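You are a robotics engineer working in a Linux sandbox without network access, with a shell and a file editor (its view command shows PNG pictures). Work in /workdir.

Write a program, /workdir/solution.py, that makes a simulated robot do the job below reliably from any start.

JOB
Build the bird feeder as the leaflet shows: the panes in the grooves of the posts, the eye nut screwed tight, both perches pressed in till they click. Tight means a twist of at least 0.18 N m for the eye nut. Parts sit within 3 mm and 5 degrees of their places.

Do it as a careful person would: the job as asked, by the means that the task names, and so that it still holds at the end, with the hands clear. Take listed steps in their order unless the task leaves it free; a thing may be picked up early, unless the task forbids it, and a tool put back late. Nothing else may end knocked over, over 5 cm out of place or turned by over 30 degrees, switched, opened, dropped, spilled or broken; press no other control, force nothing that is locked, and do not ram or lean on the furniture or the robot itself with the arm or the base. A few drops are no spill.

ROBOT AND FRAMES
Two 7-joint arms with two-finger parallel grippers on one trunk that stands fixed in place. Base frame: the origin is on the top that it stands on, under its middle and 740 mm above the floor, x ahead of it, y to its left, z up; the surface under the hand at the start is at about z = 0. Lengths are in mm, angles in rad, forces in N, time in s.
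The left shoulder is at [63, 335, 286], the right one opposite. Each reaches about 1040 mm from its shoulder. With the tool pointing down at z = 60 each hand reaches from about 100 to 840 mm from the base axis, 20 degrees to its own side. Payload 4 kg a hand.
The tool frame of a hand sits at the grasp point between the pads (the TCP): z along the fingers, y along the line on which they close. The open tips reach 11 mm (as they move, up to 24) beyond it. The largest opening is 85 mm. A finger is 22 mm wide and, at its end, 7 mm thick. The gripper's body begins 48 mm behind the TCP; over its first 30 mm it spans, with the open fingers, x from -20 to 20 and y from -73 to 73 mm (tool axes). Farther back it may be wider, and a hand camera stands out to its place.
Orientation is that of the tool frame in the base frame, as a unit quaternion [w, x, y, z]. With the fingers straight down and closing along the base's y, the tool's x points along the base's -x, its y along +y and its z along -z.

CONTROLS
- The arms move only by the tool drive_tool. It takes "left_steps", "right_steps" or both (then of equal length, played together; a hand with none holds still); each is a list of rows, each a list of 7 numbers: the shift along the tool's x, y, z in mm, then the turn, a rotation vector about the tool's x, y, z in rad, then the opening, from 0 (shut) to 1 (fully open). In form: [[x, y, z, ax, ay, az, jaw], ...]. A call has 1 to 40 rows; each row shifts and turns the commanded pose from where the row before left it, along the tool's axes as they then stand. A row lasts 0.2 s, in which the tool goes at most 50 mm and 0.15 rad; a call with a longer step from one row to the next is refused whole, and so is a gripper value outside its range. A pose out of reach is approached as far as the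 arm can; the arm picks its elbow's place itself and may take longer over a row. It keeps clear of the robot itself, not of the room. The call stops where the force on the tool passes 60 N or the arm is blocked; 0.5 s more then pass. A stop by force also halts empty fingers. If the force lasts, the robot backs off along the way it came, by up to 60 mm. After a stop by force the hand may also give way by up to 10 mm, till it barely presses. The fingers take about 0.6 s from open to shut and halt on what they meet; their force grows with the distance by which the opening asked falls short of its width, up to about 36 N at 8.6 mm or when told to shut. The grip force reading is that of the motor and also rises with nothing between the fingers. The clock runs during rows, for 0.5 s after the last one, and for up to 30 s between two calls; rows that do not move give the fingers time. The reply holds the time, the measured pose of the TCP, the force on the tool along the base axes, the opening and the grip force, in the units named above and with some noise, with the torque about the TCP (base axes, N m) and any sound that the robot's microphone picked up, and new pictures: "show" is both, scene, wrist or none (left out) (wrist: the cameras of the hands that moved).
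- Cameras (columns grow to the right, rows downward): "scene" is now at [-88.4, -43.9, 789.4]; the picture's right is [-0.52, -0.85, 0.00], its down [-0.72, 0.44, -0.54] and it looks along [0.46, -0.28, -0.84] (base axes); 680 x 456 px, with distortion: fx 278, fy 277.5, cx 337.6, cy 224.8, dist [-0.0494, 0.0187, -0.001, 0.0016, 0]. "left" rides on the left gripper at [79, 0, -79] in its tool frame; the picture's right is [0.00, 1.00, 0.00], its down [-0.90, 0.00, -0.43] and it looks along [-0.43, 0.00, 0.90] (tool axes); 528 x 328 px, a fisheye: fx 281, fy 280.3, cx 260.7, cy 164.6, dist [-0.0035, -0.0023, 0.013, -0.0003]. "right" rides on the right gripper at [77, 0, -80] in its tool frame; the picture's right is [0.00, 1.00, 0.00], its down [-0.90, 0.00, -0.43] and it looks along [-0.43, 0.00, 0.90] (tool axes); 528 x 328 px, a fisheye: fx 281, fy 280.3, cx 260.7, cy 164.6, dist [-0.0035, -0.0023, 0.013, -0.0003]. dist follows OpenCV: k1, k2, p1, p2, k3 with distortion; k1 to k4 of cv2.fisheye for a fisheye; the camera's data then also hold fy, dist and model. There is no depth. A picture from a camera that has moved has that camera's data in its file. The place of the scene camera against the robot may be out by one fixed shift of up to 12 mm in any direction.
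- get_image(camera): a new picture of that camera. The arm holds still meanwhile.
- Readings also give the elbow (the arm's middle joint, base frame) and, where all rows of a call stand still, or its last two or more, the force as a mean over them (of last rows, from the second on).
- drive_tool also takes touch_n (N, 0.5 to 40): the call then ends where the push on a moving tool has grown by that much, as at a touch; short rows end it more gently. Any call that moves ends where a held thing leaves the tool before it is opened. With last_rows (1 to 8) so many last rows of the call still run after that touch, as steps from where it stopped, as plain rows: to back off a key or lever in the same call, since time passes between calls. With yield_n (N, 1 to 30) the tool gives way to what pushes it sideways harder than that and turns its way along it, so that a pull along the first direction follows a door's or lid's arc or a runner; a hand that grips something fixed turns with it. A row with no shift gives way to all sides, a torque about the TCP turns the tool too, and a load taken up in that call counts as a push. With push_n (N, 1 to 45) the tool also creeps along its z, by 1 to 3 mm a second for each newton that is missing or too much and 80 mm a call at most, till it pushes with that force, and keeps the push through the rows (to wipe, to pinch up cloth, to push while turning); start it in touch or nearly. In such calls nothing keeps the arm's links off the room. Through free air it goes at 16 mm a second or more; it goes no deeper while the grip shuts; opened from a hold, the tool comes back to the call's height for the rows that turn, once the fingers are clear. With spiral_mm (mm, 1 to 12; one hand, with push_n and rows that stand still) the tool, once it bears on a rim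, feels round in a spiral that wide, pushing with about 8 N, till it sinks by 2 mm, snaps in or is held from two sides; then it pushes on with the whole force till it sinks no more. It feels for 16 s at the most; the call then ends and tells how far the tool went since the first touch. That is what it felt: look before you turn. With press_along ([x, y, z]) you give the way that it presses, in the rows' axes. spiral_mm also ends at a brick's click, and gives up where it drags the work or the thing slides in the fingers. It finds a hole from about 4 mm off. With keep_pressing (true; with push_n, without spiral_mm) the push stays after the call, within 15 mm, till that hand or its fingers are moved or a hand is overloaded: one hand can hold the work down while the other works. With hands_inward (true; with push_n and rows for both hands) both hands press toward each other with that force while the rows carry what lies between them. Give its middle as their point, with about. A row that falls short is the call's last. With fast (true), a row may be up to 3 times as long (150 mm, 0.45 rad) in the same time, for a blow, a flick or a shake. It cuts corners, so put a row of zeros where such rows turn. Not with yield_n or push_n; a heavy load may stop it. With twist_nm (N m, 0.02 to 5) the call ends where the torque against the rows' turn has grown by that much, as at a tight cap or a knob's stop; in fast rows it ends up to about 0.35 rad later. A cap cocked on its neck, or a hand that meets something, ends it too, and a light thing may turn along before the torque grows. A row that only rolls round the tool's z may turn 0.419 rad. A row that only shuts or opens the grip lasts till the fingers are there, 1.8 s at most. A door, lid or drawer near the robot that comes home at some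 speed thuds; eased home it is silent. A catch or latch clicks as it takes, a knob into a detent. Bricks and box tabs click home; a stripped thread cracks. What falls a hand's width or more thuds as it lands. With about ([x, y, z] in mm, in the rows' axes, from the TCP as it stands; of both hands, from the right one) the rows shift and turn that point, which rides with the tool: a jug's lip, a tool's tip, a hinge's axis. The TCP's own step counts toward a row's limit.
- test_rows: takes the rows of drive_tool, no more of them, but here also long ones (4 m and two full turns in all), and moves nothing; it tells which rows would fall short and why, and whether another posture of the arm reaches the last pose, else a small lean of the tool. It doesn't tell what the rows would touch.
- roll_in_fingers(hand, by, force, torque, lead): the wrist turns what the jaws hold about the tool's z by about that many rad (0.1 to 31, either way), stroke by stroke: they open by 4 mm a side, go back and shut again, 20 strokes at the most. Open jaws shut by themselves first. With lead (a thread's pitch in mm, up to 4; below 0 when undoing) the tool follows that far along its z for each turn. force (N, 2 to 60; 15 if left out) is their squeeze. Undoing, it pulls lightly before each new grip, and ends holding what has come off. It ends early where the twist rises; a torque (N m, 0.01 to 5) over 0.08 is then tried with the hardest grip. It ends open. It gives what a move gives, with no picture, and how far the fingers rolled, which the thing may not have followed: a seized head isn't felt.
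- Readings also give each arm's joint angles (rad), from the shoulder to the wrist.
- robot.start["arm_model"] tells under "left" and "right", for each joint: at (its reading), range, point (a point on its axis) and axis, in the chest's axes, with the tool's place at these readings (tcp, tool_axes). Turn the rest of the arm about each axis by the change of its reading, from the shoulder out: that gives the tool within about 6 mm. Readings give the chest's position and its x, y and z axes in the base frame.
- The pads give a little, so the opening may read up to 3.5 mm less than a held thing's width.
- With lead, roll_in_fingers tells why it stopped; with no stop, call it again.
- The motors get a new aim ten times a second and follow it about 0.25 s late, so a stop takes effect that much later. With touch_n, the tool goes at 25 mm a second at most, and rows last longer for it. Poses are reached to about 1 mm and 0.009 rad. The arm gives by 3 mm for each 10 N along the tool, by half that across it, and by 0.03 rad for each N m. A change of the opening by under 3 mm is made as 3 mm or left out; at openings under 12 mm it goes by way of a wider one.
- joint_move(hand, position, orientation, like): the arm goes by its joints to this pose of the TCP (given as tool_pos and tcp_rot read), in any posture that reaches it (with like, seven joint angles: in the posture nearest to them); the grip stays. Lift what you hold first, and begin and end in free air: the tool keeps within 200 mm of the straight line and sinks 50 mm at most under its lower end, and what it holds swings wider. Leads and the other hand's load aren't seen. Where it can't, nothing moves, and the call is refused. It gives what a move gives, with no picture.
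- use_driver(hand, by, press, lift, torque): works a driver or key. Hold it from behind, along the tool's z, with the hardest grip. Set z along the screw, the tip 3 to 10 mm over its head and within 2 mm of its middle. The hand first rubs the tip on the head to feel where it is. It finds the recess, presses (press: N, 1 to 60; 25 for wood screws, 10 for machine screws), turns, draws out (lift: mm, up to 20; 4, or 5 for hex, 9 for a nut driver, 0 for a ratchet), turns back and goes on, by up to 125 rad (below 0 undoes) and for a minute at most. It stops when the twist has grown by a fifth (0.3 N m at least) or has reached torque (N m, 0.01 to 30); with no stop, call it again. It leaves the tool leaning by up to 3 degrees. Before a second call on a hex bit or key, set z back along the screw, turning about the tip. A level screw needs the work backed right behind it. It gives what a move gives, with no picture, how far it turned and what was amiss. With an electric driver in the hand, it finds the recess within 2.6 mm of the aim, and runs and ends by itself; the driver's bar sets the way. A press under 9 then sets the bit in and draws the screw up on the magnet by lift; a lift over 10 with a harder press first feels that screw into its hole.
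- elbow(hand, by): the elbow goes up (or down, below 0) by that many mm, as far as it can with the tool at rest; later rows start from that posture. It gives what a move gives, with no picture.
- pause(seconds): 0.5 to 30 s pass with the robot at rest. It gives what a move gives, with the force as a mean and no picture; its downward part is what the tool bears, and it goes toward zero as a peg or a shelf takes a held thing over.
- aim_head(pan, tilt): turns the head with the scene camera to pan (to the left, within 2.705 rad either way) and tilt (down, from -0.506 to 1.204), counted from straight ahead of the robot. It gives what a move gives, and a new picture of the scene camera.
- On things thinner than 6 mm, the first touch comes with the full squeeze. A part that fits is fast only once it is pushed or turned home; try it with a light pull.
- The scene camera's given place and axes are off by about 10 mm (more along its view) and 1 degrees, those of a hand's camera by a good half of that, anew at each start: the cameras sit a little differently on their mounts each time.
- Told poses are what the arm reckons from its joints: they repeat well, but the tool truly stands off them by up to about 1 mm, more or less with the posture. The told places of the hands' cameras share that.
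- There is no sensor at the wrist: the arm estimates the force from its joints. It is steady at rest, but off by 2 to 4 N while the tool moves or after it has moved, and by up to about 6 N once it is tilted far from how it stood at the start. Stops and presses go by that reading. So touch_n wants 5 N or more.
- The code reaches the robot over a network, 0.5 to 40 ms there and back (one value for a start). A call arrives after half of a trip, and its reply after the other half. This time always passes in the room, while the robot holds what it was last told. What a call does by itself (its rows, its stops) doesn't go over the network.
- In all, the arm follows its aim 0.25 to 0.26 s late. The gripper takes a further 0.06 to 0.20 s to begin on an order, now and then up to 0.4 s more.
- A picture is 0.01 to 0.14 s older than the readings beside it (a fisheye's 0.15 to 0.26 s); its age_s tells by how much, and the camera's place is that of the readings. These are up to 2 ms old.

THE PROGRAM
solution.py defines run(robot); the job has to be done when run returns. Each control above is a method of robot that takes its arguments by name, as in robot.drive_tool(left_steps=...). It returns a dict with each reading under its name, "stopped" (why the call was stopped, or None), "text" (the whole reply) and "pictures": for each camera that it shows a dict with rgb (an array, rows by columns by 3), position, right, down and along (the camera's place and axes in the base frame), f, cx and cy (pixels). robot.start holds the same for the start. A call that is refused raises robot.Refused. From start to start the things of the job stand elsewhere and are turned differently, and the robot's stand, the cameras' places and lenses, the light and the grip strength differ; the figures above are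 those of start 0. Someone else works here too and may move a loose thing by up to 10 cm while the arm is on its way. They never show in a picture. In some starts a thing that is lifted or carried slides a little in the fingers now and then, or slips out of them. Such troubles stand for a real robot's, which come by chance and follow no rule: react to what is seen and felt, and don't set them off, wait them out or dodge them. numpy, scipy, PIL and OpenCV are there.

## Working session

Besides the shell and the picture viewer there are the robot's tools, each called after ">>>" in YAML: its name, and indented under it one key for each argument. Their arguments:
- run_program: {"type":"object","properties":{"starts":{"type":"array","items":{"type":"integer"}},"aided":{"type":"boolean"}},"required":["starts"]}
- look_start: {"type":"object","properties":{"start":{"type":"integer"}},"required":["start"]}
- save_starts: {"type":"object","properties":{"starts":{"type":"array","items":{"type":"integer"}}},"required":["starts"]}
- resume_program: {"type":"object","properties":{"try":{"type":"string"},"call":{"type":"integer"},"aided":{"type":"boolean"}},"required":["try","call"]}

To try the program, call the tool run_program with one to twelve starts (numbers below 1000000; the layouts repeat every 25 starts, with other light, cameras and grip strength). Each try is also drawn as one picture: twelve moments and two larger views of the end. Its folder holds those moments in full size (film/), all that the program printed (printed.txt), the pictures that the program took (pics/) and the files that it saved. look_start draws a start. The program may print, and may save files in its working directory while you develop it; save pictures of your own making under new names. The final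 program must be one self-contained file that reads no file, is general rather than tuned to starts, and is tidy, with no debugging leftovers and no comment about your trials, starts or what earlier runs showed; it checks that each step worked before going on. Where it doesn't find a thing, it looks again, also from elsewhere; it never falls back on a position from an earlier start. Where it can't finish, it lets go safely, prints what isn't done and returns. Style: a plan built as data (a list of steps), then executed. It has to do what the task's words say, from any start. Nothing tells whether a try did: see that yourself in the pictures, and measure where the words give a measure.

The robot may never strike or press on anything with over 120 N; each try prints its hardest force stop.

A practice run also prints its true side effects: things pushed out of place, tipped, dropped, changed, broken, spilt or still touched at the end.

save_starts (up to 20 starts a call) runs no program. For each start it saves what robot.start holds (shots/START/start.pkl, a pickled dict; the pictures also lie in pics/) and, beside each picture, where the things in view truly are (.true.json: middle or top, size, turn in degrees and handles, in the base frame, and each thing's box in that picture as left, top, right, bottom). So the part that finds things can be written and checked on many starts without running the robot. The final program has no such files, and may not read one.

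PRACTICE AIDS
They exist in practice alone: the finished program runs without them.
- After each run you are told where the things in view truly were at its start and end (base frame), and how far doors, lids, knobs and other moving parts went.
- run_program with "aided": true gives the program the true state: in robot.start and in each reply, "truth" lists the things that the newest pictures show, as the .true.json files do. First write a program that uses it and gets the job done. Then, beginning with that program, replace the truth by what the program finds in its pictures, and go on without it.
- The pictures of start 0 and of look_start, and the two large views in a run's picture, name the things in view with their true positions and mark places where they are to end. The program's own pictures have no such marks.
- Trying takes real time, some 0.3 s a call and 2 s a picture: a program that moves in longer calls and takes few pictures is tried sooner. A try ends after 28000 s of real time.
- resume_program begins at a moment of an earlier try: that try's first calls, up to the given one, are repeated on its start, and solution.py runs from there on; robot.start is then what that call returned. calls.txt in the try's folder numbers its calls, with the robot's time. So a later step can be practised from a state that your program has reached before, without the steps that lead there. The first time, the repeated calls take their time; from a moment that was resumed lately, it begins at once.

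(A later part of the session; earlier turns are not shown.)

```bash
cd /workdir && cat src/40_arm.py src/50_bench.py
```

```text
# ---------------------------------------------------------------- the arms

class Trouble(Exception):
    """A step did not go as planned."""


class Dropped(Trouble):
    """What the hand held has left it."""


FULL_GAP, UPPER_ARM, FOREARM, WRIST_TO_TCP = 85.0, 421.0, 314.0, 309.5
GIVE = np.array([0.15, 0.15, 0.3])      # mm for each N along the tool's axes
CAMERA = shift(78, 0, -80) @ turn("y", -25.5) @ turn("z", 90)


def upright(place, yaw):
    """The tool pointing down; at yaw 0 its camera is on the robot's side."""
    return shift(*place) @ turn("z", yaw) @ DOWN


def looking(target, distance, yaw, pitch):
    """The tool's pose for a view of a point, along a heading and so far off the plumb line."""
    camera = turn("z", yaw) @ turn("y", 25.5 - pitch) @ DOWN @ CAMERA
    camera[:3, 3] = target - distance * camera[:3, 2]
    return camera @ inv(CAMERA)


class Arm:
    """Rows count from the pose last asked for, which the arm only comes near: the aim keeps track of it."""

    def __init__(self, robot, side):
        self.robot, self.side = robot, side
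        self.shoulder = np.array([60.0, 330.0 if side == "left" else -330.0, 286.0])
        self.mount, self.first_pictures, self.cast, self.heard = np.zeros(6), [], None, ""
        self.read(robot.start)
        self.aim, self.landings = self.pose, 1
        self.opening = min(self.gap, FULL_GAP)

    def read(self, reply):
        w, x, y, z = reply[f"{self.side}_tcp_rot"]
        self.pose = shift(*reply[f"{self.side}_tool_pos"])
        self.pose[:3, :3] = Rotation.from_quat([x, y, z, w]).as_matrix()
        self.gap = reply[f"{self.side}_finger_gap"]
        self.force = np.array(reply[f"{self.side}_wrist_force"])
        self.moment = np.array(reply[f"{self.side}_moment"])
        self.heard += "".join(line for line in reply["text"].splitlines() if line.startswith("heard"))
        self.reply = reply
        return reply

    def strain(self, tool):
        """How near a pose is to the limits of the arm: 1 is at a limit."""
        along = tool[:3, 2]
        span = tool[:3, 3] - WRIST_TO_TCP * along - self.shoulder
        length = np.linalg.norm(span)
        way = span / length
        ahead = (length ** 2 + UPPER_ARM ** 2 - FOREARM ** 2) / (2 * length)
        elbow = way * ahead + unit(UP - way * way[2]) * np.sqrt(max(UPPER_ARM ** 2 - ahead ** 2, 0))
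        forearm = span - elbow
        bend, roll = angle_between(forearm, along), angle_between(np.cross(along, forearm), tool[:3, 1])
        return max((length - 500) / 228, (450 - length) / 170, (bend - 75) / 38, (45 - bend) / 33, roll / 168)

    def posture(self, tool):
        """Place, lean and yaw, with the yaw counted so that the wrist never turns through its stop."""
        along = tool[:3, 2]
        lean = unit(np.cross(along, UP)) * np.radians(angle_between(-UP, along))
        bearing = heading(tool[:3, 3] - WRIST_TO_TCP * along - self.shoulder)
        yaw = heading(-(twist(np.r_[0, 0, 0, -lean]) @ tool)[:3, 0])
        return np.r_[tool[:3, 3], lean, bearing + (yaw - bearing) % 360]

    def between(self, a, b, step=40.0, swing=8.0):
        """The poses from a to b, in steps of so many mm and degrees at the most."""
        a, b = self.posture(a), self.posture(b)
        change = b - a
        turned = np.degrees(np.linalg.norm(change[3:6])) + abs(change[6])
        count = int(max(np.linalg.norm(change[:3]) / step, turned / swing)) + 1
        return [twist(p[:6]) @ turn("z", p[6]) @ DOWN for p in a + np.outer(np.arange(1, count + 1) / count, change)]

    def play(self, rows, **options):
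        """Plays rows of steps with the present opening; returns why they stopped, if they did."""
        for first in range(0, len(rows), 40):
            batch = [[*map(float, row), float(self.opening / FULL_GAP)] for row in rows[first:first + 40]]
            try:
                stopped = self.read(self.robot.drive_tool(**{f"{self.side}_steps": batch}, **options))["stopped"]
            except self.robot.Refused as refusal:
                raise Trouble(f"a move was refused ({refusal})") from refusal
            for row in batch:
                self.aim = self.aim @ twist(row)
            if stopped or "push_n" in options or self.error(self.aim) > 4:
                push = options.get("push_n", 0) * (not stopped) * np.array(options.get("press_along", UP))
                self.aim, self.landings = self.pose @ shift(*push * GIVE), 1
            elif np.any(rows):
                self.landings += 1
                self.aim = blend(self.aim, self.pose, max(1 / self.landings, 0.2))
            if stopped and "left the tool" in stopped:
                raise Dropped("the part slipped out of the fingers")
            if stopped:
                return stopped
        return None

    def follow(self, poses, **options):
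        return self.play([untwist(inv(a) @ b) for a, b in zip([self.aim] + poses, poses)], **options)

    def move(self, *goals, step=45.0, **options):
        """Goes through the goals in straight lines, coming to rest at each."""
        poses = [self.aim]
        for goal in goals:
            poses += self.between(poses[-1], goal, step) + [goal]
        return self.follow(poses[1:], **options)

    def press(self, way, force, rows=3, **options):
        """Creeps along a direction till the hand pushes with this force."""
        return self.play(np.zeros((rows, 6)), push_n=force, press_along=(way @ self.pose[:3, :3]).tolist(), **options)

    def error(self, goal):
        return np.linalg.norm(goal[:3, 3] - self.pose[:3, 3])

    def grip(self, opening):
        self.opening = opening
        self.play(np.zeros((1, 6)))

    def picture(self):
        self.play(np.zeros((1, 6)), show="wrist")
        picture = self.reply["pictures"][self.side]
        if len(self.first_pictures) < 3:
            self.first_pictures.append(picture)
            self.cast = table_tone(self.first_pictures)
        return View(picture, self.pose, self.gap, self.mount, self.cast)


# ---------------------------------------------------------------- what stands where, and ways between it

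LEFT, MIDDLE, RIGHT = (535.0, 60.0, 0.0), (525.0, -220.0, 0.0), (525.0, -500.0, 0.0)
PARKED = upright((330, 420, 330), 180)
HUBS = [upright((500, y, z), yaw) for z in (300, 380) for y in (-220, -450, 0) for yaw in (180, 90, 270)]
CLEAR_HEIGHT, GOOD_ROOM, HOVER = 240.0, 6.0, 15.0
STROKE_END = 90.0               # the hand's yaw after each half turn of the nut


@dataclass(eq=False)
class Part:
    kind: Kind
    pose: np.ndarray
    lost: bool = True           # then its pose only tells where to look first
    seat: np.ndarray = None     # its pose in the floor's frame, once it is built in
    home: np.ndarray = None     # where it was found first
    fast: bool = False          # screwed tight or clicked in

    @property
    def middle(self):
        return apply(self.pose, (self.kind.shape.low + self.kind.shape.high) / 2)


@dataclass(eq=False)
class Target:
    """Where a part is to go: a pose in the frame of the floor or of a board."""
    base: Part
    place: np.ndarray
    entry: float                # how far above that the part begins to engage
    short: float = 0.0          # how far above it the fingers have to let go

    @property
    def pose(self):
        return self.base.pose @ self.place


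def backed_off(tool, by=45.0):
    return tool @ shift(z=-by)


class Bench:
    def __init__(self, robot):
        self.arm, self.helper = Arm(robot, "right"), Arm(robot, "left")
        kit = [(FLOORS, 1, MIDDLE), (RACKS, 1, RIGHT), (POSTS, 4, RIGHT), (PANES, 4, RIGHT), (ROOFS, 1, LEFT),
               (CONES, 1, LEFT), (NUTS, 1, LEFT), (BOARDS, 1, LEFT), (PERCHES, 2, LEFT)]
        self.parts = [Part(kind, shift(*spot)) for kind, count, spot in kit for _ in range(count)]
        self.floor, self.rack, self.board = (self.loose(kind)[0] for kind in (FLOORS, RACKS, BOARDS))
        self.load = self.grip = self.in_hand = self.target = self.unchecked = None
        self.watching = False

    def loose(self, kind):
        return [part for part in self.parts if part.kind is kind and part.seat is None]

    def built(self, kind=None):
        return [part for part in self.parts if kind in (None, part.kind) and part.seat is not None]

    def put(self, part, pose):
        """Notes where a part is; what is built in goes with the floor."""
        part.pose, part.lost = pose, False
        if part.seat is not None:
            part.seat = inv(self.floor.pose) @ pose
        for each in self.built():
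            each.pose = self.floor.pose @ each.seat

    def things(self, *without):
        """The shapes and poses of all that is known, but for some parts."""
        if self.load is not None:
            self.load.pose = self.arm.pose @ self.in_hand
        return [(part.kind.shape, part.pose) for part in self.parts
                if not part.lost and part not in without] + [(FURNITURE, np.eye(4))]

    def obstacles(self, *without):
        unseen = [(FLOOR, self.floor.pose)] * self.floor.lost
        return self.things(self.load, *without) + unseen + [(hand(self.helper.gap), self.helper.pose)]

    def room(self, tool, gap, obstacles, within, laden=False):
        """The least distance from the hand, and from its load if asked, to the table and the obstacles."""
        for shape, pose in [(hand(gap), tool)] + ([(self.load.kind.shape, tool @ self.in_hand)] if laden else []):
            within = min(within, (shape.skin @ pose[2, :3]).min() + pose[2, 3])
            back = inv(pose)
            for other, where in obstacles:
                if within > -1:
                    within = shape.gap(other, back @ where, within)
        return within

    def fits(self, tool):
        """Whether the hand has ample room at a pose, within the reach of the arm."""
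        arm = self.arm
        return arm.strain(tool) < 0.94 and self.room(tool, max(arm.gap, arm.opening), self.obstacles(), 13.0, bool(self.load)) > 12

    def route(self, goal, margin):
        """A clear way to a pose: up, across and down; if need be with a step aside at its ends, or through a hub."""
        arm, obstacles = self.arm, self.obstacles()
        limit = max(1.0, arm.strain(arm.aim))

        def room(pose):
            return self.room(pose, arm.gap if self.load else max(arm.gap, arm.opening), obstacles, margin, bool(self.load))

        def clear(a, b, least):
            poses = arm.between(a, b, 15.0, 6.0)
            poses = poses[2::4] + poses[::4] + poses[1::2]
            return all(arm.strain(pose) <= limit for pose in poses) and all(room(pose) >= least for pose in poses)

        def exits(end, asides):
            """Ways from a pose to the open air: the length of each, and its corners."""
            least = min(room(end) - 2, margin / 2)
            outward = unit((end - self.floor.pose)[:3, 3] * (1, 1, 0))
            for aside in [0 * UP, 70 * outward, -90 * end[:3, 2], -120 * end[:3, 2] * (1, 1, 0)][:1 + 3 * asides]:
                corners = [end] + [shift(*aside) @ end] * bool(aside.any())
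                for by in range(0, 330, 30):
                    pose = raised(corners[-1], by)
                    if not clear(raised(pose, -30) if by else end, pose, least):
                        break
                    if room(pose) >= 0.8 * margin:
                        yield by + 2 * np.linalg.norm(aside), corners + [pose] * (by > 0)

        for asides in (False, True):
            ends = list(exits(arm.aim, asides)), list(exits(goal, asides))
            for (_, out), (_, back) in sorted(itertools.product(*ends), key=lambda pair: pair[0][0] + pair[1][0])[:300]:
                if clear(out[-1], back[-1], 0.75 * margin):
                    return out[1:] + back[::-1]
        for hub in HUBS:
            out, back = (next((way for _, way in ways if clear(way[-1], hub, 0.75 * margin)), None) for ways in ends)
            if out and back:
                return out[1:] + [hub] + back[::-1]
        return None

    def travel(self, goal):
        arm = self.arm
        route = self.route(goal, 14.0) or self.route(goal, 6.0)
        if route is None:
            raise Trouble("no clear way for the hand")
        stopped = arm.move(*route, step=30.0 if self.load else 45.0)
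        if not stopped and 1.5 < arm.error(goal) < 15:
            stopped = arm.move(goal)
        if stopped or arm.error(goal) > 5:
            raise Trouble(f"the hand did not get where it was sent ({stopped})")

    def hang(self):
        """How far the load hangs under the fingertips."""
        if self.load is None:
            return 0.0
        return max(self.arm.pose[2, 3] - 24 - apply(self.arm.pose @ self.in_hand, self.load.kind.shape.skin)[:, 2].min(), 0)

    def rise(self):
        """Goes straight up till the hand and its load clear the top of the rod, as far as that is free."""
        arm, obstacles = self.arm, self.obstacles()
        least = min(self.room(arm.aim, arm.gap, obstacles, 8.0) - 2, 3.0)
        goal = arm.aim
        while goal[2, 3] < CLEAR_HEIGHT + self.hang() and arm.strain(raised(goal, 10)) < 0.98 \
                and self.room(raised(goal, 10), arm.gap, obstacles, 8.0) >= least:
            goal = raised(goal, 10)
        if goal is not arm.aim:
            arm.move(goal, step=25.0)

    def park(self):
        if self.helper.error(PARKED) > 20:
            self.helper.move(raised(self.helper.aim, 80 * self.watching), PARKED)
        self.watching = False

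    def watch(self):
        """Sets the left hand where its camera sees the feeder from the side, if the right hand leaves it room."""
        post = looking(self.floor.pose[:3, 3] + (0, 0, 120), 330, -52, 74)
        if not self.watching or self.helper.error(post) > 25:
            obstacles = self.things() + [(hand(self.arm.gap), self.arm.pose)]
            if min(self.room(raised(post, by), FULL_GAP, obstacles, 25.0) for by in (0, 80)) < 25:
                return self.park()
            self.watching = True
            if self.helper.move(raised(post, 80), post):
                self.park()
```

```bash
cd /workdir && cat src/55_looking.py src/60_handling.py
```

```text
# ---------------------------------------------------------------- keeping track of the parts

FLAT = (4, 4, 0.7, 0.1, 0.1, 3)


def views_round(bench, spot, distance, pitch):
    """Pictures of a place from three sides, as far as the hand gets there."""
    arm, views = bench.arm, []
    bearing, slant = heading(np.subtract(spot, arm.shoulder)), CHANCE.uniform(-8, 8)
    for yaw in (60, 180, 300)[::1 if arm.posture(arm.pose)[6] < bearing + 180 else -1]:
        tools = [looking(np.array(spot), distance + farther, bearing + yaw + slant + aside, pitch + steeper)
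                 for farther in (0, 50, 110) for steeper in (0, 12, -12) for aside in (0, 30, -30)]
        for tool in itertools.islice(filter(bench.fits, tools), 5):
            if bench.route(tool, 14.0):
                bench.travel(tool)
                views.append(arm.picture())
                break
    if not views:
        raise Trouble("the hand cannot get where it would see enough")
    return views


def look_over(bench, spot):
    """Pictures of a place from high up. Loose things that are not where they were count as lost."""
    bench.park()
    bench.rise()
    tall = bool(bench.built(ROOFS)) and np.linalg.norm((bench.floor.middle - spot)[:2]) < 130
    views = views_round(bench, (*spot[:2], 70 * tall), 360 + bench.hang(), 22)
    for part in bench.parts:
        near = np.linalg.norm((part.middle - spot)[:2]) < 130
        if near and part.seat is None and part is not bench.load and not part.lost:
            part.lost = not confirm(bench, part, views)
    return views


def as_built(bench, part):
    """The kind to look for, and all the other things. The floor is one shape with what is built on it."""
    with_it = bench.built() if part is bench.floor else []
    shape = Shape().add(part.kind.shape, np.eye(4))
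    for each in with_it:
        shape.add(each.kind.shape, each.seat)
    return replace(part.kind, shape=shape) if with_it else part.kind, bench.things(part, *with_it)


def confirm(bench, part, views, *trials, enough=SURE):
    """How surely the pictures show a part, whose pose is then mended; 0 if that is not enough.

    Each trial gives a slack, poses to start from and, if they are guessed, True.
    """
    kind, others = as_built(bench, part)
    best = (None, 0.0)
    for slack, poses, *guessed in trials or [((3, 1, 1), [part.pose]) if kind.grips else ((4, 0.7, 0.1), [levelled(part.pose)])]:
        if best[1] < QUITE_SURE:
            found = recognise(kind, poses, views, slack, others, any(guessed), margin=4.0 * (part.seat is not None))
            best = max(best, found, key=lambda each: each[1])
    pose, sure = best
    note("seen", part, pose, sure, views)
    if sure < enough:
        return 0.0
    bench.put(part, nearest_turn(kind, pose, part.pose))
    return sure


def nearest_turn(kind, pose, like):
    return max((pose @ spin for spin in kind.turns), key=lambda each: np.trace(like[:3, :3].T @ each[:3, :3]))


def holders(bench, kind, part):
    """The places in the rack that a part of this kind comes in, but for those that others take up."""
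    places = {POSTS: [shift(x, y, RACK_TOP - TENON) for x, y in rack_holes()],
              PANES: [shift(x, y, BOARD_TOP) @ turn("z", 90) for x, y in pane_slots()]}.get(kind, [])
    taken = [other.pose[:3, 3] for other in bench.loose(kind) if other is not part and not other.lost]
    return [place for place in places
            if all(np.linalg.norm((bench.rack.pose @ place)[:3, 3] - other) > 12 for other in taken)]


def free_seats(bench, kind):
    """Those farthest from the rack come first."""
    taken = [nearest_seat(part)[:3, 3] for part in bench.built(kind)]
    seats = [seat for seat in kind.seats if not any(np.allclose(seat[:3, 3], other) for other in taken)]
    seats.sort(key=lambda seat: -(bench.floor.pose @ seat)[1, 3])
    return [Target(bench.floor, seat, kind.entry) for seat in seats]


def slot_of(bench, part):
    """Where in the rack's frame a pane stands, taken as upright, if it is in one of the slots."""
    for slot in holders(bench, PANES, part) * (part.kind is PANES):
        off = inv(bench.rack.pose @ slot) @ part.pose
        if np.all(np.abs(off[:3, 3]) < (25, 5, 5)) and off[2, 2] > 0.99:
            return slot @ shift(x=off[0, 3])
    return None


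def locate(bench, part, views, spot):
    """Whether the pictures of a place show a lost part: in a holder or a seat, standing elsewhere, or fallen.

    What is found in an unlikely place has to bear a closer look.
    """
    (kind, others), last, new = as_built(bench, part), part.pose, part.home is None
    standing = (nearest_turn(kind, pose, last) for pose in guesses(kind, views, others, spot, 220, tumbled=False))
    if not kind.grips:
        return confirm(bench, part, views, ((4, 0.7, 0.1), [levelled(last)]), ((3, 0.3, 0.1), standing))
    likely = [bench.rack.pose @ place @ turn("x", lean) for place in holders(bench, kind, part)
              for lean in ((-3, 3) if kind is PANES else (0,))]
    likely += [] if new else [last] + [target.pose for target in free_seats(bench, kind)]
    if confirm(bench, part, views, ((1.5, 1, 1), likely), *[((3, 2, 0.5), standing, True)] * new, enough=QUITE_SURE):
        return True
    fallen = guesses(kind, views, others, spot, 200, tumbled=True)
    if confirm(bench, part, views, ((1.5, 1, 1), likely), ((3, 3, 3), fallen, True), enough=0.5):
        if confirm(bench, part, views_round(bench, part.middle, 190 + bench.hang(), 25), ((2, 2, 2), [part.pose])):
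            return True
    part.pose, part.lost = last, True
    return False


def find_parts(bench, *kinds):
    """Looks for the lost parts of some kinds, or of all: first where they are likeliest, then all along the table.

    Other lost parts are only sought in the pictures that this takes.
    """
    looks, tried = [], []

    def needed(part):
        return not kinds or part.kind in (FLOORS, *kinds)

    def look_at(spot):
        spot = np.clip(spot, (430, -620, 0), (620, 150, 0))
        if all(np.linalg.norm(spot - seen) > 50 for _, seen in looks):
            looks.append((look_over(bench, spot), spot))
        return min(looks, key=lambda look: np.linalg.norm(look[1] - spot))

    while lost := [part for part in bench.parts if part.lost and part not in tried]:
        part = max(lost, key=needed)
        tried.append(part)
        spots = [part.middle] + sorted((LEFT, MIDDLE, RIGHT), key=lambda spot: abs(spot[1] - part.middle[1]))
        searched = []
        for views, spot in map(look_at, spots) if needed(part) else list(looks):
            if views not in searched and locate(bench, part, views, spot):
                if part.home is None:
                    part.home = part.pose
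                break
            searched.append(views)
    for part in bench.parts:
        if part.lost and needed(part):
            raise Trouble(f"the {part.kind.name} is not to be seen")


def calibrate(bench):
    """Finds the floor, and from views of it all round, where the right hand's camera truly sits."""
    arm, floor, slack = bench.arm, bench.floor, (10, 10, 0.1, 0.05, 0.05, 4)
    bench.rise()
    views, poses = views_round(bench, (*floor.pose[:2, 3], 0), 360, 22), []
    for view in views:
        rough = guesses(FLOORS, [view], bench.things(floor), floor.pose[:3, 3], 250, tumbled=False)
        pose, sure = recognise(FLOORS, rough, [view], (5, 8, 0.5), bench.things(floor))
        poses += [nearest_turn(FLOORS, pose, np.eye(4))] if sure >= SURE else []
    if poses:
        floor.pose = levelled(np.mean(poses, axis=0))
    if len(poses) < max(len(views), 2) or apart(FLOORS, poses[0], poses[-1]) > 45:
        raise Trouble("the floor is not clearly seen")
    bench.put(floor, fit_mount(FLOOR, floor.pose, views, slack, bench.things(floor), poses)[0])

    def beside_rod(yaw):
        return shift(*floor.pose[:3, 3]) @ turn("z", yaw) @ upright((45, 0, 125), 0)

    yaws = (50, 140, 230, 320)[::1 if arm.posture(arm.pose)[6] < 180 else -1]
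    bench.travel(raised(beside_rod(yaws[0]), 120))
    for last, yaw in zip((None, yaws[0]) + yaws[:-1], yaws[:1] + yaws):
        if last is not None:
            arm.follow([beside_rod(each) for each in np.linspace(last, yaw, 13)] if last != yaw
                       else arm.between(arm.aim, beside_rod(yaw)))
        views.append(arm.picture())
        if fit(FLOOR, floor.pose, views[-1:], (2, 2, 2, 0.5, 0.5, 1), bench.things(floor))[1] < 0.7:
            raise Trouble("the floor has moved")
    pose, share = fit_mount(FLOOR, floor.pose, views, slack, bench.things(floor), [floor.pose] * len(views))
    note("mount", arm.mount[:3], np.degrees(arm.mount[3:]), share)
    if share < 0.8:
        raise Trouble("the views of the floor do not agree")
    bench.put(floor, pose)


def sight(bench, base):
    """New pictures of the floor or a board, whose pose is mended unless the load hides it. The left camera joins in
    if it is watching: it learns its own place from the feeder."""
    views = [bench.arm.picture()]
    kind, others = as_built(bench, base)
    shape, pose = kind.shape, base.pose
    if len(views[0].outline(shape, pose, others)[0]) >= 12:
        pose, share = fit(shape, levelled(pose), views, FLAT, others)
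        note("seen", base, pose, share, views)
        if share < SURE:
            base.lost = True
            raise Trouble(f"the {kind.name} is not where it was")
        bench.put(base, pose)
    if bench.watching and base is bench.floor:
        view, others = bench.helper.picture(), others + [(hand(bench.arm.gap), bench.arm.pose)]
        for slack in [(1.5, 1.5, 1.5, 0.3, 0.3, 0.3)] * bool(view.mount.any()) + [(9, 9, 9, 0.8, 0.8, 0.8)] * 2:
            seen, share = fit(shape, pose, [view], slack, others, pivot=shift(*apply(pose, (0, 0, 70))))
            note("side", view.n, share, untwist(inv(pose) @ seen)[:3])
            if share >= 0.7:
                view.mount[:] = untwist(inv(view.told) @ pose @ inv(seen) @ view.camera)
                return views + [view]
    return views


def gauge_posts(bench, views):
    """Mends how the posts lean in their sockets."""
    for post in bench.built(POSTS):
        others = bench.things(post) + [(hand(bench.arm.gap), bench.arm.pose)]
        pose, share = fit(POST, post.pose, views, (0.1, 0.1, 0.2, 1.2, 1.2, 0.7), others, post.pose @ shift(z=TENON))
        if share >= SURE:
            bench.put(post, pose)
    note("leans", [lean_of(post) for post in bench.built(POSTS)])


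def nearest_seat(part):
    """The seat that a built part is meant to have."""
    return min(part.kind.seats, key=lambda seat: np.linalg.norm(seat[:3, 3] - part.seat[:3, 3]))


def lean_of(post):
    """How far the top of a post stands off its place, along the floor's x and y."""
    return (apply(post.seat, (0, 0, POST_LENGTH)) - apply(nearest_seat(post), (0, 0, POST_LENGTH)))[:2]


def sight_from_above(bench, spot):
    """Looks down on a place at the feeder from over the rod."""
    arm = bench.arm
    yaw = arm.posture(arm.pose)[6]
    tools = [shift(*spot[:2]) @ turn("z", yaw + more) @ upright((23, 0, height), 0)
             for height in (CLEAR_HEIGHT, CLEAR_HEIGHT + 40) for more in (0, 30, -30, 70, -70)]
    bench.travel(next(filter(bench.fits, tools), tools[-1]))
    return sight(bench, bench.floor)


# ---------------------------------------------------------------- taking a part and setting it in

def suitability(bench, tool, grip, obstacles, rise, at_least):
    """The room that a grip has at a pose and on its way there, less a toll for an awkward posture."""
    tool = backed_off(tool, 2.0 * grip.feel)
    strain = max(bench.arm.strain(pose) for pose in (tool, backed_off(tool), raised(tool, rise), raised(tool, rise + 100)))
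    toll = 8 * max(strain - 0.6, 0) + 0.02 * angle_between(tool[:3, 2], -UP)
    way = [(tool, grip.opening), (tool, grip.width), (backed_off(tool, 20), grip.opening), (backed_off(tool), grip.opening)]
    room = GOOD_ROOM if strain < 0.95 else 0.0
    for pose, gap in way + [(raised(tool, share * rise), grip.width) for share in (0.3, 0.6, 1)]:
        if room > max(at_least + toll, 0.5):
            room = bench.room(pose, gap, obstacles, room)
    return room - toll if room > max(at_least + toll, 0.5) else -np.inf


def best_turn(bench, part, pose, grip, rise, at_least, turns=()):
    """Among the turns of a part that make no difference, the one that suits a grip best: its merit and pose."""
    obstacles, best = bench.obstacles(part), (at_least, None)
    for each in sorted((pose @ spin for spin in turns or part.kind.turns), key=lambda each: (each @ grip.pose)[2, 2]):
        if (each @ grip.pose)[2, 2] < 0.1:
            merit = suitability(bench, each @ grip.pose, grip, obstacles, rise, best[0])
            best = (merit, each) if merit > best[0] else best
    return best


def best_target(bench, part, grip, targets, at_least=-np.inf):
    """The target that suits a grip best, with its merit. Earlier ones are liked better."""
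    best = (at_least, None)
    for rank, target in enumerate(targets):
        is_seat = target.base is bench.floor
        for short in np.arange(0, part.kind.slides * is_seat + 1, 6):
            toll, rise = 0.05 * short + 0.3 * rank, target.entry + HOVER - short
            if GOOD_ROOM - toll > best[0] < 0.5 * GOOD_ROOM:
                merit, pose = best_turn(bench, part, raised(target.pose, short), grip, rise, best[0] + toll,
                                        part.kind.seat_turns * is_seat)
                if pose is not None:
                    place = inv(target.base.pose) @ raised(pose, -short)
                    best = (merit - toll, Target(target.base, place, target.entry, short))
    return best


def homes(bench, part):
    """Other places where a part can be set down to be taken afresh. A perch can lie on the slots of the panes."""
    kind = part.kind
    if kind.slender:
        places = [place @ spin for place in holders(bench, kind, part) for spin in spins(4 if kind is POSTS else 1)]
        targets = [Target(bench.rack, place, RACK_TOP - place[2, 3]) for place in places]
    elif kind is PERCHES:
        targets = [Target(bench.rack, shift(x, 0, BAR_TOP + 4.5) @ turn("z", 90), 0.0) for x in (SLOTS_FAR, SLOTS_NEAR)]
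    else:
        targets = [Target(bench.board, inv(bench.board.pose) @ part.home @ spin, 0.0)
                   for spin in spins(8 if kind is NUTS else 1)]
    standing = [other.pose for other in bench.loose(kind) if other is not bench.load and not other.lost]
    return [target for target in targets if all(apart(kind, target.pose, pose) > 8 for pose in standing)]


def choose_grip(bench, part, to_seat):
    """A grip that takes a part and sets it in a seat, or at a home: the grip, the turn of the part that it is meant
    for, and the target."""
    kind, best = part.kind, (-np.inf, None)
    targets = free_seats(bench, kind) if to_seat else homes(bench, part)
    for grip in kind.grips if to_seat else [*kind.grips, *kind.spare_grips]:
        here, pose = best_turn(bench, part, part.pose, grip, 30.0, best[0] + 0.1)
        if pose is not None:
            there, target = best_target(bench, part, grip, targets, best[0] + 0.1)
            best = (min(here, there), (grip, pose, target)) if target else best
        if best[0] > 0.5 * GOOD_ROOM:
            break
    note("grip", best[0], *(best[1] and (best[1][1] @ best[1][0].pose, best[1][2].pose @ best[1][0].pose, best[1][2].short) or ()))
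    return best[1]


def look_closely(bench, part, above):
    """Mends the pose of a part from where the hand sets out to grip it or, if that view is flat or poor, from over it.

    A pane in its slot goes by the rack.
    """
    arm, slot, planned = bench.arm, slot_of(bench, part), part.pose
    if slot is not None:
        bench.travel(above)
        sight(bench, bench.rack)
        part.pose = nearest_turn(PANES, bench.rack.pose @ slot, planned)
        return
    tools = [above] * bool(unit(part.middle - (above @ CAMERA)[:3, 3])[2] < -0.6)
    for aside in (0, 60, -60, 120, -120):
        over = (looking(part.middle, far, arm.posture(above)[6] + aside, 20) for far in (190, 240, 290))
        tools += itertools.islice(filter(bench.fits, over), len(tools) < 3)
    for tool in tools:
        bench.travel(tool)
        if confirm(bench, part, [arm.picture()], ((3, 0.5, 1), [planned])):
            break
    else:
        part.lost = True
        raise Trouble(f"the {part.kind.name} is not where it was seen")
    turned = twist(np.r_[0, 0, 0, untwist(inv(planned) @ part.pose)[3:] * part.kind.tells])
    part.pose = shift(*(part.pose - planned)[:3, 3]) @ planned @ turned


def holds(arm, grip):
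    return abs(arm.gap - grip.width) < min(2.5, grip.width / 2)


def pick(bench, part, to_seat):
    """Takes a part up after a close look at it; False if no grip fits."""
    arm, slot = bench.arm, slot_of(bench, part)
    if slot is not None:
        part.pose = bench.rack.pose @ slot
    for _ in range(4):
        choice = choose_grip(bench, part, to_seat)
        if choice is None:
            return False
        grip, planned, target = choice
        part.pose, arm.opening = planned, max(grip.opening, min(arm.opening, 40))
        look_closely(bench, part, backed_off(planned @ grip.pose))
        if apart(part.kind, planned, part.pose) < 5:
            break
    tool = part.pose @ grip.pose
    if arm.error(backed_off(tool)) > 10:
        bench.travel(backed_off(tool))
    arm.opening = grip.opening
    stopped = arm.move(backed_off(tool, 35), backed_off(tool, 14), step=15.0)
    stopped = stopped or arm.move(backed_off(tool, -3.0 * grip.feel), step=1.5 if grip.feel else 4.0, touch_n=6)
    if stopped and grip.feel:
        arm.move(raised(arm.aim, 1.2))
    if arm.error(tool) < 6:
        arm.grip(0)
    note("gripped", arm.gap, untwist(inv(tool) @ arm.pose)[:3])
    if not holds(arm, grip):
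        arm.grip(grip.opening)
        arm.move(backed_off(arm.aim), step=10.0)
        part.lost = True
        raise Trouble(f"the fingers missed the {part.kind.name}")
    between_pads = untwist(inv(arm.pose) @ tool) * (1, 0, 1, 0, 1, 0)
    bench.load, bench.grip, bench.in_hand, bench.target = part, grip, twist(between_pads) @ inv(grip.pose), target
    arm.heard = ""
    arm.move(raised(arm.aim, 30), step=8.0)
    return True


def gauge_load(bench, views):
    """Finds how the load sits in the fingers: nearly as it did, or slid between the pads."""
    arm, part, shape = bench.arm, bench.load, bench.load.kind.shape
    others = bench.things(part) + [(hand(arm.gap), arm.pose)]
    found = [fit(shape, part.pose, views, slack, others, pivot=arm.pose @ shift(z=15))
             for slack in ((0.8, 0.6, 0.8, 0.4, 0.7, 0.4), (6, 0.6, 6, 0.4, 6, 0.4))]
    kept, slid = (support(shape, pose, views, others) for pose, _ in found)
    pose, share = found[int(slid > kept + 1 + 0.08 * abs(kept))]
    sure = sureness(shape, pose, share, views[:1], others) if not part.kind.slender else share
    note("held", part, pose, sure, views, kept, slid)
    if sure >= SURE:
        bench.in_hand = inv(arm.pose) @ pose
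    return sure >= SURE


def mouth_of(bench):
    """Where the load should be as it begins to engage: a pane goes by the tops of its two posts."""
    target = bench.target
    pose = raised(target.pose, target.entry)
    if bench.load.kind is PANES and target.base is bench.floor:
        posts = sorted(bench.built(POSTS), key=lambda post: np.linalg.norm((post.seat - target.place)[:2, 3]))[:2]
        tops = sorted(apply(inv(target.place) @ post.seat, (0, 0, POST_LENGTH)).tolist() for post in posts)
        pose = pose @ shift(*np.mean(tops, axis=0)[:2]) @ turn("z", heading(np.subtract(tops[1], tops[0])))
    return pose


def sight_in(bench):
    """Brings the load just above its target, going by pictures of both."""
    arm, part, base = bench.arm, bench.load, bench.target.base

    def hover():
        return raised(mouth_of(bench), HOVER) @ inv(bench.in_hand)

    for _ in range(4):
        if not holds(arm, bench.grip):
            raise Dropped(f"the {part.kind.name} is no longer between the pads")
        bench.travel(hover())
        if part.kind.slender and base is bench.floor:
            bench.watch()
        views = sight(bench, base)
        if part.kind is PANES and base is bench.floor:
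            gauge_posts(bench, views)
        if gauge_load(bench, views) and np.abs(apply(hover() @ bench.in_hand, part.kind.shape.skin)
                                               - apply(arm.pose @ bench.in_hand, part.kind.shape.skin)).max() < 3:
            return True
    return False


def screw(arm, degrees, force, **options):
    """Turns the hand clockwise, bearing down so that the floor does not turn along."""
    rows = int(degrees / 11.5) + 1
    return arm.play([(0, 0, 0, 0, 0, np.radians(degrees) / rows)] * rows + [np.zeros(6)], push_n=force, **options)


def lower(bench):
    """Lowers the load into its target by touch; if it does not get there, lifts it out again and says so."""
    arm, kind, target = bench.arm, bench.load.kind, bench.target
    goal, mouth = (pose @ inv(bench.in_hand) for pose in (target.pose, mouth_of(bench)))

    def height():
        return arm.pose[2, 3] - goal[2, 3]

    arm.move(raised(mouth, 4), step=10.0)
    stopped = arm.move(raised(mouth, -min(7, target.entry - target.short) if target.short else -7), step=1.5, touch_n=6)
    note("entered", bool(stopped), height(), arm.force)
    if kind is NUTS and target.base is bench.floor:
        if stopped and abs(height() - target.entry + 1) < 2.5:
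            screw(arm, max(arm.posture(arm.pose)[6] - STROKE_END, 30), 8, twist_nm=0.4)
            target.place = inv(bench.floor.pose) @ arm.pose @ bench.in_hand
            return True
    elif stopped and height() > max(target.entry - 5, 2) and kind is not PANES:
        arm.press(-UP, 8, spiral_mm=3)
        note("spiral", height(), arm.pose[:3, 3] - goal[:3, 3])
        goal = shift(*(arm.pose - goal)[:2, 3]) @ goal
    if height() < max(target.entry - 3, 2) and not (kind is NUTS and target.base is bench.floor):
        if height() > target.short + 12:
            arm.move(raised(goal, target.short + 8 * (not target.short)), step=5.0, touch_n=8)
        if not target.short:
            arm.move(raised(goal, -8), step=1.5, touch_n=6)
        if not target.short and height() > 1.2:
            arm.press(-UP, 14)
        note("lowered", height(), arm.force)
        if -3 < height() - target.short < 2:
            return True
    arm.move(shift(*(arm.aim - mouth)[:2, 3]) @ raised(mouth, HOVER), step=12.0)
    return False


def let_go(bench):
    arm, part, target = bench.arm, bench.load, bench.target
    arm.grip(bench.grip.opening)
    bench.load, part.pose = None, target.pose
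    if target.base is bench.floor:
        part.seat, bench.unchecked = target.place, part
    arm.move(backed_off(arm.aim, 35), step=12.0)


def head_home(bench):
    """Makes a home the load's target, if the way it is held suits one."""
    grip = Grip(inv(bench.in_hand), bench.grip.width, bench.grip.opening)
    bench.target = best_target(bench, bench.load, grip, homes(bench, bench.load))[1] or bench.target


def place(bench):
    """Sets the load in its target. If that fails again and again, its next target is its home."""
    for _ in range(3):
        if sight_in(bench) and lower(bench):
            return let_go(bench)
    head_home(bench)
    raise Trouble(f"the {bench.load.kind.name} does not go in")


def is_seated(bench, part):
    """Whether a part is as near to a seat as it has to be."""
    offs = [untwist(inv(nearest_turn(part.kind, bench.floor.pose @ seat, part.pose)) @ part.pose) for seat in part.kind.seats]
    return any(np.all(np.abs(off) < spread(part.kind.play)) for off in offs)


def inspect(bench):
    """Checks that the part set in last is in its seat; if not, it counts as lost."""
    part = bench.unchecked
    views = sight_from_above(bench, part.middle if part.kind is PERCHES else bench.floor.middle)
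    trials = [((across, 1.5, 0.5), [part.pose]) for across in ((0.7, 1.5) if part.kind.slender else (2.0,))]
    seen = confirm(bench, part, views, *trials, enough=0.4)
    note("inspected", seen, untwist(inv(nearest_turn(part.kind, nearest_seat(part), part.seat)) @ part.seat) * (1, 1, 1, 57, 57, 57))
    bench.unchecked = None
    if not seen or not is_seated(bench, part):
        part.seat, part.lost, part.fast = None, True, False
        raise Trouble(f"the {part.kind.name} does not seem to sit as it should")
    if part.kind.slender:
        gauge_posts(bench, views)
```

```bash
cd /workdir && cat src/70_steps.py src/80_plan.py; cat build.py; cat t11.py; cat devtail.py 2>/dev/null || ls . src
```

```text
# ---------------------------------------------------------------- the steps

def straighten(bench):
    """Pushes leaning posts upright with the side of the shut fingers."""
    arm = bench.arm
    for _ in range(3):
        pushes = [(post, axis, lean) for post in bench.built(POSTS)
                  for axis, lean in enumerate(lean_of(post)) if abs(lean) > 1.4]
        for post, axis, lean in pushes:
            way = -np.sign(lean) * bench.floor.pose[:3, axis]
            top = apply(bench.floor.pose @ nearest_seat(post), (0, 0, POST_LENGTH + fingertip(0) - 9))
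            aside = bench.floor.pose[:3, 1 - axis] * lean_of(post)[1 - axis]
            ends = [upright(top + aside - way * (POST_HALF + 10.7), heading(way) + yaw) for yaw in (0, 180)]
            end = min(ends, key=arm.strain)
            start = shift(*(-way * (abs(lean) + 5))) @ end
            if min(bench.room(tool, 0, bench.obstacles(post), 2.0) for tool in (start, end)) > 1:
                arm.grip(0)
                bench.travel(start)
                note("push", axis, lean, arm.move(end, step=1.5, touch_n=10), arm.force)
                arm.move(start, raised(start, 20), step=10.0)
        if not pushes:
            return
        gauge_posts(bench, sight_from_above(bench, bench.floor.middle))


def install(bench, kind, count):
    """Sees to it that so many parts of a kind are in their seats."""
    for _ in range(4):
        if bench.load and bench.load.kind is ROOFS and bench.floor.lost:
            head_home(bench)
            place(bench)
        find_parts(bench, kind, RACKS if kind.slender else BOARDS)
        if bench.unchecked:
            inspect(bench)
        for part in bench.loose(kind):
            if part is not bench.load and is_seated(bench, part):
                part.seat = inv(bench.floor.pose) @ part.pose
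        if len(bench.built(kind)) >= count:
            return
        if bench.load is None:
            if kind in (PANES, ROOFS):
                straighten(bench)
            parts = sorted(bench.loose(kind), key=lambda part: (part.pose[2, 2] > 0.98,
                                                                np.linalg.norm(part.middle - bench.floor.middle)))
            if not kind.slender:
                bench.park()
            if not any(pick(bench, part, to_seat) for to_seat in (True, False) for part in parts):
                raise Trouble(f"no grip fits the {kind.name}")
        place(bench)
    raise Trouble(f"the {kind.name} is not in yet")


def tighten(bench):
    """Screws the nut down in half turns; once it drags, in small steps till the twist is well over what counts as tight."""
    install(bench, NUTS, 1)
    arm, nut, grip = bench.arm, bench.built(NUTS)[0], NUTS.grips[0]
    if nut.fast:
        return
    axis = bench.floor.pose[:2, 3]
    yaw = STROKE_END + 20 + (heading(nut.pose[:3, 0]) - STROKE_END - 20) % 180
    tool = upright((*axis, (nut.pose @ grip.pose)[2, 3]), yaw)
    bench.unchecked, arm.opening = nut, grip.opening
    bench.travel(raised(tool, 30))
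    if arm.move(tool, step=4.0, touch_n=6):
        raise Trouble("the fingers do not get round the eye nut")
    twists, wary = [0.0], 0
    try:
        while not nut.fast:
            if arm.opening:
                arm.grip(0)
            if abs(arm.gap - grip.width) > 2.5 or len(twists) > 90:
                raise Trouble("the eye nut does not get tight")
            yaw = arm.posture(arm.pose)[6]
            stopped = screw(arm, 6, 14) if wary else screw(arm, yaw - STROKE_END, 9, twist_nm=0.3)
            twists.append(arm.moment[2])
            wary = 4 if stopped or twists[-1] > 0.15 else max(wary - 1, 0)
            nut.fast = min(twists[-2:]) > 0.4 or min(twists[-8:]) > 0.3
            yaw = arm.posture(arm.pose)[6]
            note("stroke", bool(stopped), yaw, twists[-1], arm.pose[:3, 3] - tool[:3, 3], arm.force, arm.gap)
            if yaw < STROKE_END + (-30 if wary else 10) and not nut.fast:
                again = upright((*axis, arm.pose[2, 3]), yaw + 180)
                arm.grip(grip.opening)
                arm.move(again)
    finally:
        bench.put(nut, arm.pose @ inv(grip.pose))
        arm.grip(grip.opening)
        arm.move(raised(arm.aim, 35), step=12.0)
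    print(f"The eye nut took a twist of {max(twists):.2f} N m.")
    inspect(bench)


def fingertips_on(bench, perch):
    """A pose in which the shut fingertips bear on a perch near its middle."""
    obstacles, best = bench.obstacles(perch), (-np.inf, None)
    for roll, spin, lean, x in itertools.product((0, 15, -15, 30, -30), spins(2), (0, 30, -30, 42, -42, 55, -55),
                                                 (0, 15, -15, 30, -30)):
        tips = hold((x, 0, PERCH_RADIUS), lean=lean, reach=reach_for(0, 0, lean))
        tool, toll = bench.floor.pose @ nearest_seat(perch) @ spin @ turn("x", roll) @ tips, 0.15 * abs(roll)
        merit = suitability(bench, tool, Grip(tips, 0, 0), obstacles, 10.0, best[0] + toll) - toll
        best = (merit, tool) if merit > best[0] else best
    note("press", *best)
    if best[1] is None:
        raise Trouble("the fingertips do not get at the perch")
    return best[1]


def click_in(bench, count):
    """Presses the perch that lies loose in its notches, harder and harder till it snaps."""
    install(bench, PERCHES, count)
    arm = bench.arm
    for perch in bench.built(PERCHES):
        if not perch.fast and "snap" not in arm.heard:
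            tool = fingertips_on(bench, perch)
            arm.grip(0)
            bench.travel(raised(tool, 10))
            bench.unchecked = perch
            arm.move(raised(tool, -5), step=1.5, touch_n=6)
            note("touch", (arm.pose - tool)[:3, 3], arm.force)
            for force in (15, 25, 35, 45):
                if "snap" not in arm.heard and arm.error(tool) < 5:
                    arm.press(-UP, force)
                    note("pressed", force, (arm.pose - tool)[:3, 3], arm.force)
            arm.move(raised(tool, 10), step=3.0)
            if "snap" not in arm.heard:
                raise Trouble("the perch did not click")
        perch.fast = True
    if bench.unchecked:
        inspect(bench)


def withdraw(bench):
    bench.park()
    bench.rise()


def empty_hand(bench):
    """Sets the load down at a home or, failing that, on whatever is under it."""
    arm = bench.arm
    if bench.load:
        try:
            head_home(bench)
            place(bench)
        except Trouble:
            arm.move(raised(arm.aim, -arm.aim[2, 3]), step=5.0, touch_n=6)
            arm.grip(bench.grip.opening)
            bench.load = None


# ---------------------------------------------------------------- the plan

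PLAN = [
    ("move the left hand aside", Bench.park),
    ("find the floor", calibrate),
    ("find the other parts", find_parts),
    ("set the seed cone over the rod", install, CONES, 1),
    *((f"set post {count} in its socket", install, POSTS, count) for count in (1, 2, 3, 4)),
    *((f"slide pane {count} into its grooves", install, PANES, count) for count in (1, 2, 3, 4)),
    ("set the roof on", install, ROOFS, 1),
    ("start the eye nut on the rod", install, NUTS, 1),
    ("screw the eye nut tight", tighten),
    ("lay perch 1 in its notches", install, PERCHES, 1),
    ("press perch 1 in", click_in, 1),
    ("lay perch 2 in its notches", install, PERCHES, 2),
    ("press perch 2 in", click_in, 2),
]
ATTEMPTS = 6


def carry_out(bench, title, action, *arguments):
    for _ in range(ATTEMPTS):
        try:
            action(bench, *arguments)
            return True
        except Trouble as trouble:
            print(f"{title}: {trouble}")
            if isinstance(trouble, Dropped) and bench.load:
                bench.things()
                bench.load.lost, bench.load = True, None
    return False


def run(robot):
    bench = Bench(robot)
    undone = list(PLAN)
    while undone and carry_out(bench, *undone[0]):
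        undone.pop(0)
    carry_out(bench, "set down what the hand holds", empty_hand)
    carry_out(bench, "take the hands away", withdraw)
    print("Not done: " + "; ".join(title for title, *_ in undone) if undone else "The bird feeder is built.")
import sys,glob,pickle,re
# usage: build.py [last|- [statefile|- [extra.py]]]   |  build.py final
s=''.join(open(f).read() for f in sorted(glob.glob('/workdir/src/[1-8]*.py')))
a=sys.argv[1:]
if a[:1]!=['final']:
    s+=open('/workdir/devtail.py').read().replace('DEVSTATE',open('/workdir/devstate.py').read())
    s+='LAST = %s\n'%(a[0] if a and a[0]!='-' else None)
    st=None
    if len(a)>1 and a[1]!='-':
        st=pickle.load(open(a[1],'rb'))['state']; print('resume at call',st['calls']); st=pickle.dumps(st)
    s+='STATE = %r\n'%st
    for f in a[2:]: s+=open(f).read()
else:
    s=re.sub(r'(?m)^ *note\(.*\)\n','',s)
    assert 'note(' not in s
compile(s,'solution.py','exec')
open('/workdir/solution.py','w').write(s)
# offline survey on stored views
from mock import *
import dev
VERB[0]=False
def survey(s):
    V,T=load(s); b=Bench(R0); b.put(b.floor,[P for k,P in T if k=='floor'][0]); log=[]
    def lo(bench,spot): return V[11:14] if spot[1]<-400 else V[8:11] if spot[1]>-50 else V[0:3]
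    def vr(bench,spot,*a): log.append('CLOSE'); return lo(bench,spot)
    def nt(what,*a):
        if what=='seen': log.append('%s %.2f'%(a[0].kind.name[:4],a[2]))
    dev.look_over=lo; dev.views_round=vr; dev.note=nt; t=time.time()
    try: find_parts(b)
    except Trouble as e: log.append(str(e))
    K=dict(floor=FLOORS,cone=CONES,post=POSTS,pane=PANES,roof=ROOFS,nut=NUTS,perch=PERCHES,rack=RACKS,tray=BOARDS)
    err=[(k,round(min(apart(K[k],P,p.pose) for p in b.loose(K[k])),1)) for k,P in T]
    return '%d %.0fs %s | %s'%(s,time.time()-t,' '.join(log),[e for e in err if e[1]>3.5 and e[0]!='pane' or e[1]>12])
from multiprocessing import Pool
for r in Pool(2).imap(survey,S12): print(r,flush=True)


# ---- DEV
import pickle, time as _time, builtins, traceback
DEV = dict(n=0, calls=0, truth=None, t=0, step=0)
np.set_printoptions(precision=2, suppress=True, linewidth=200)
_LOG = open('log.txt', 'w')
def log(*a): builtins.print(*a, file=_LOG, flush=True)
def print(*a): log('!!', *a); builtins.print(*a)
def ps(T): return '%s %s' % (T[:3, 3].round(2), Rotation.from_matrix(T[:3, :3]).as_euler('xyz', degrees=True).round(1))
def note(what, *a):
    if what in ("seen", "held"):
        part, pose, share, views = a[:4]
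        if pose is None: return log('   %s %s: none' % (what, part.kind.name))
        d = untwist(inv(part.pose) @ nearest_turn(part.kind, pose, part.pose))
        return log('   %s %s v%s %.2f moved %s %s -> %s' % (what, part.kind.name, [v.n for v in views], share, d[:3], np.degrees(d[3:]).round(1), ps(pose)), *np.round(a[4:], 1))
    log('  ', what, *[ps(x) if getattr(x, 'shape', 0) == (4, 4) else np.array(x).round(1).tolist() if isinstance(x, list) else round(x, 2) if isinstance(x, float) else x for x in a])
class Spy:
    def __init__(s, r): s._r = r; s.start = r.start; s.Refused = r.Refused
    def __getattr__(s, k):
        f = getattr(s._r, k)
        def g(**kw):
            o = f(**kw); DEV['calls'] += 1; DEV['t'] = o.get('t', DEV.get('t'))
            if o.get('truth'): DEV['truth'] = o['truth']
            x = [l for l in o['text'].split('\n') if any(w in l.lower() for w in ('sound', 'heard', 'click', 'thud', 'stop', 'short'))]
            x = [l for l in x if 'changed by as much as was asked' not in l]
            if x: log('      [%d t%.0f]' % (DEV['calls'], DEV['t']), ' | '.join(x))
            return o
        return g
_picture = Arm.picture
def _pic(self):
    v = _picture(self); v.n = DEV['n']; DEV['n'] += 1
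    pickle.dump(dict(pic=self.reply['pictures'][self.side], tool=v.tool, gap=v.gap, mount=self.mount.copy(), cast=self.cast, truth=self.reply.get('truth'), call=DEV['calls'], side=self.side, state=state(DEV['bench'])), open('v%03d.pkl' % v.n, 'wb'))
    return v
Arm.picture = _pic
DEVSTATE
def run(robot):
    robot = Spy(robot); bench = DEV['bench'] = Bench(robot)
    first = 0
    if STATE is not None:
        s = pickle.loads(STATE); restore(bench, s); first = s['step']; DEV.update(calls=s['calls'], n=s['n'])
    try:
        for i, step in list(enumerate(PLAN))[first:LAST]:
            DEV['step'] = i
            log('STEP', i, step[0], 'after call', DEV['calls'], 't', DEV.get('t'), 'cpu %.0f' % _time.process_time())
            pickle.dump(dict(state=state(bench)), open('s%02d.pkl' % i, 'wb'))
            if not carry_out(bench, *step):
                print('GAVE UP at', i, step[0]); bench.arm.picture(); break
        else:
            DEV['step'] = i + 1; pickle.dump(dict(state=state(bench)), open('s%02d.pkl' % (i + 1), 'wb')); print('END after call', DEV['calls'], 'cpu %.0f' % _time.process_time())
        if LAST is None:
            carry_out(bench, "set down what the hand holds", empty_hand); carry_out(bench, "take the hands away", withdraw)
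    except Exception:
        log(traceback.format_exc()); builtins.print('CRASH', traceback.format_exc()[-600:])
```

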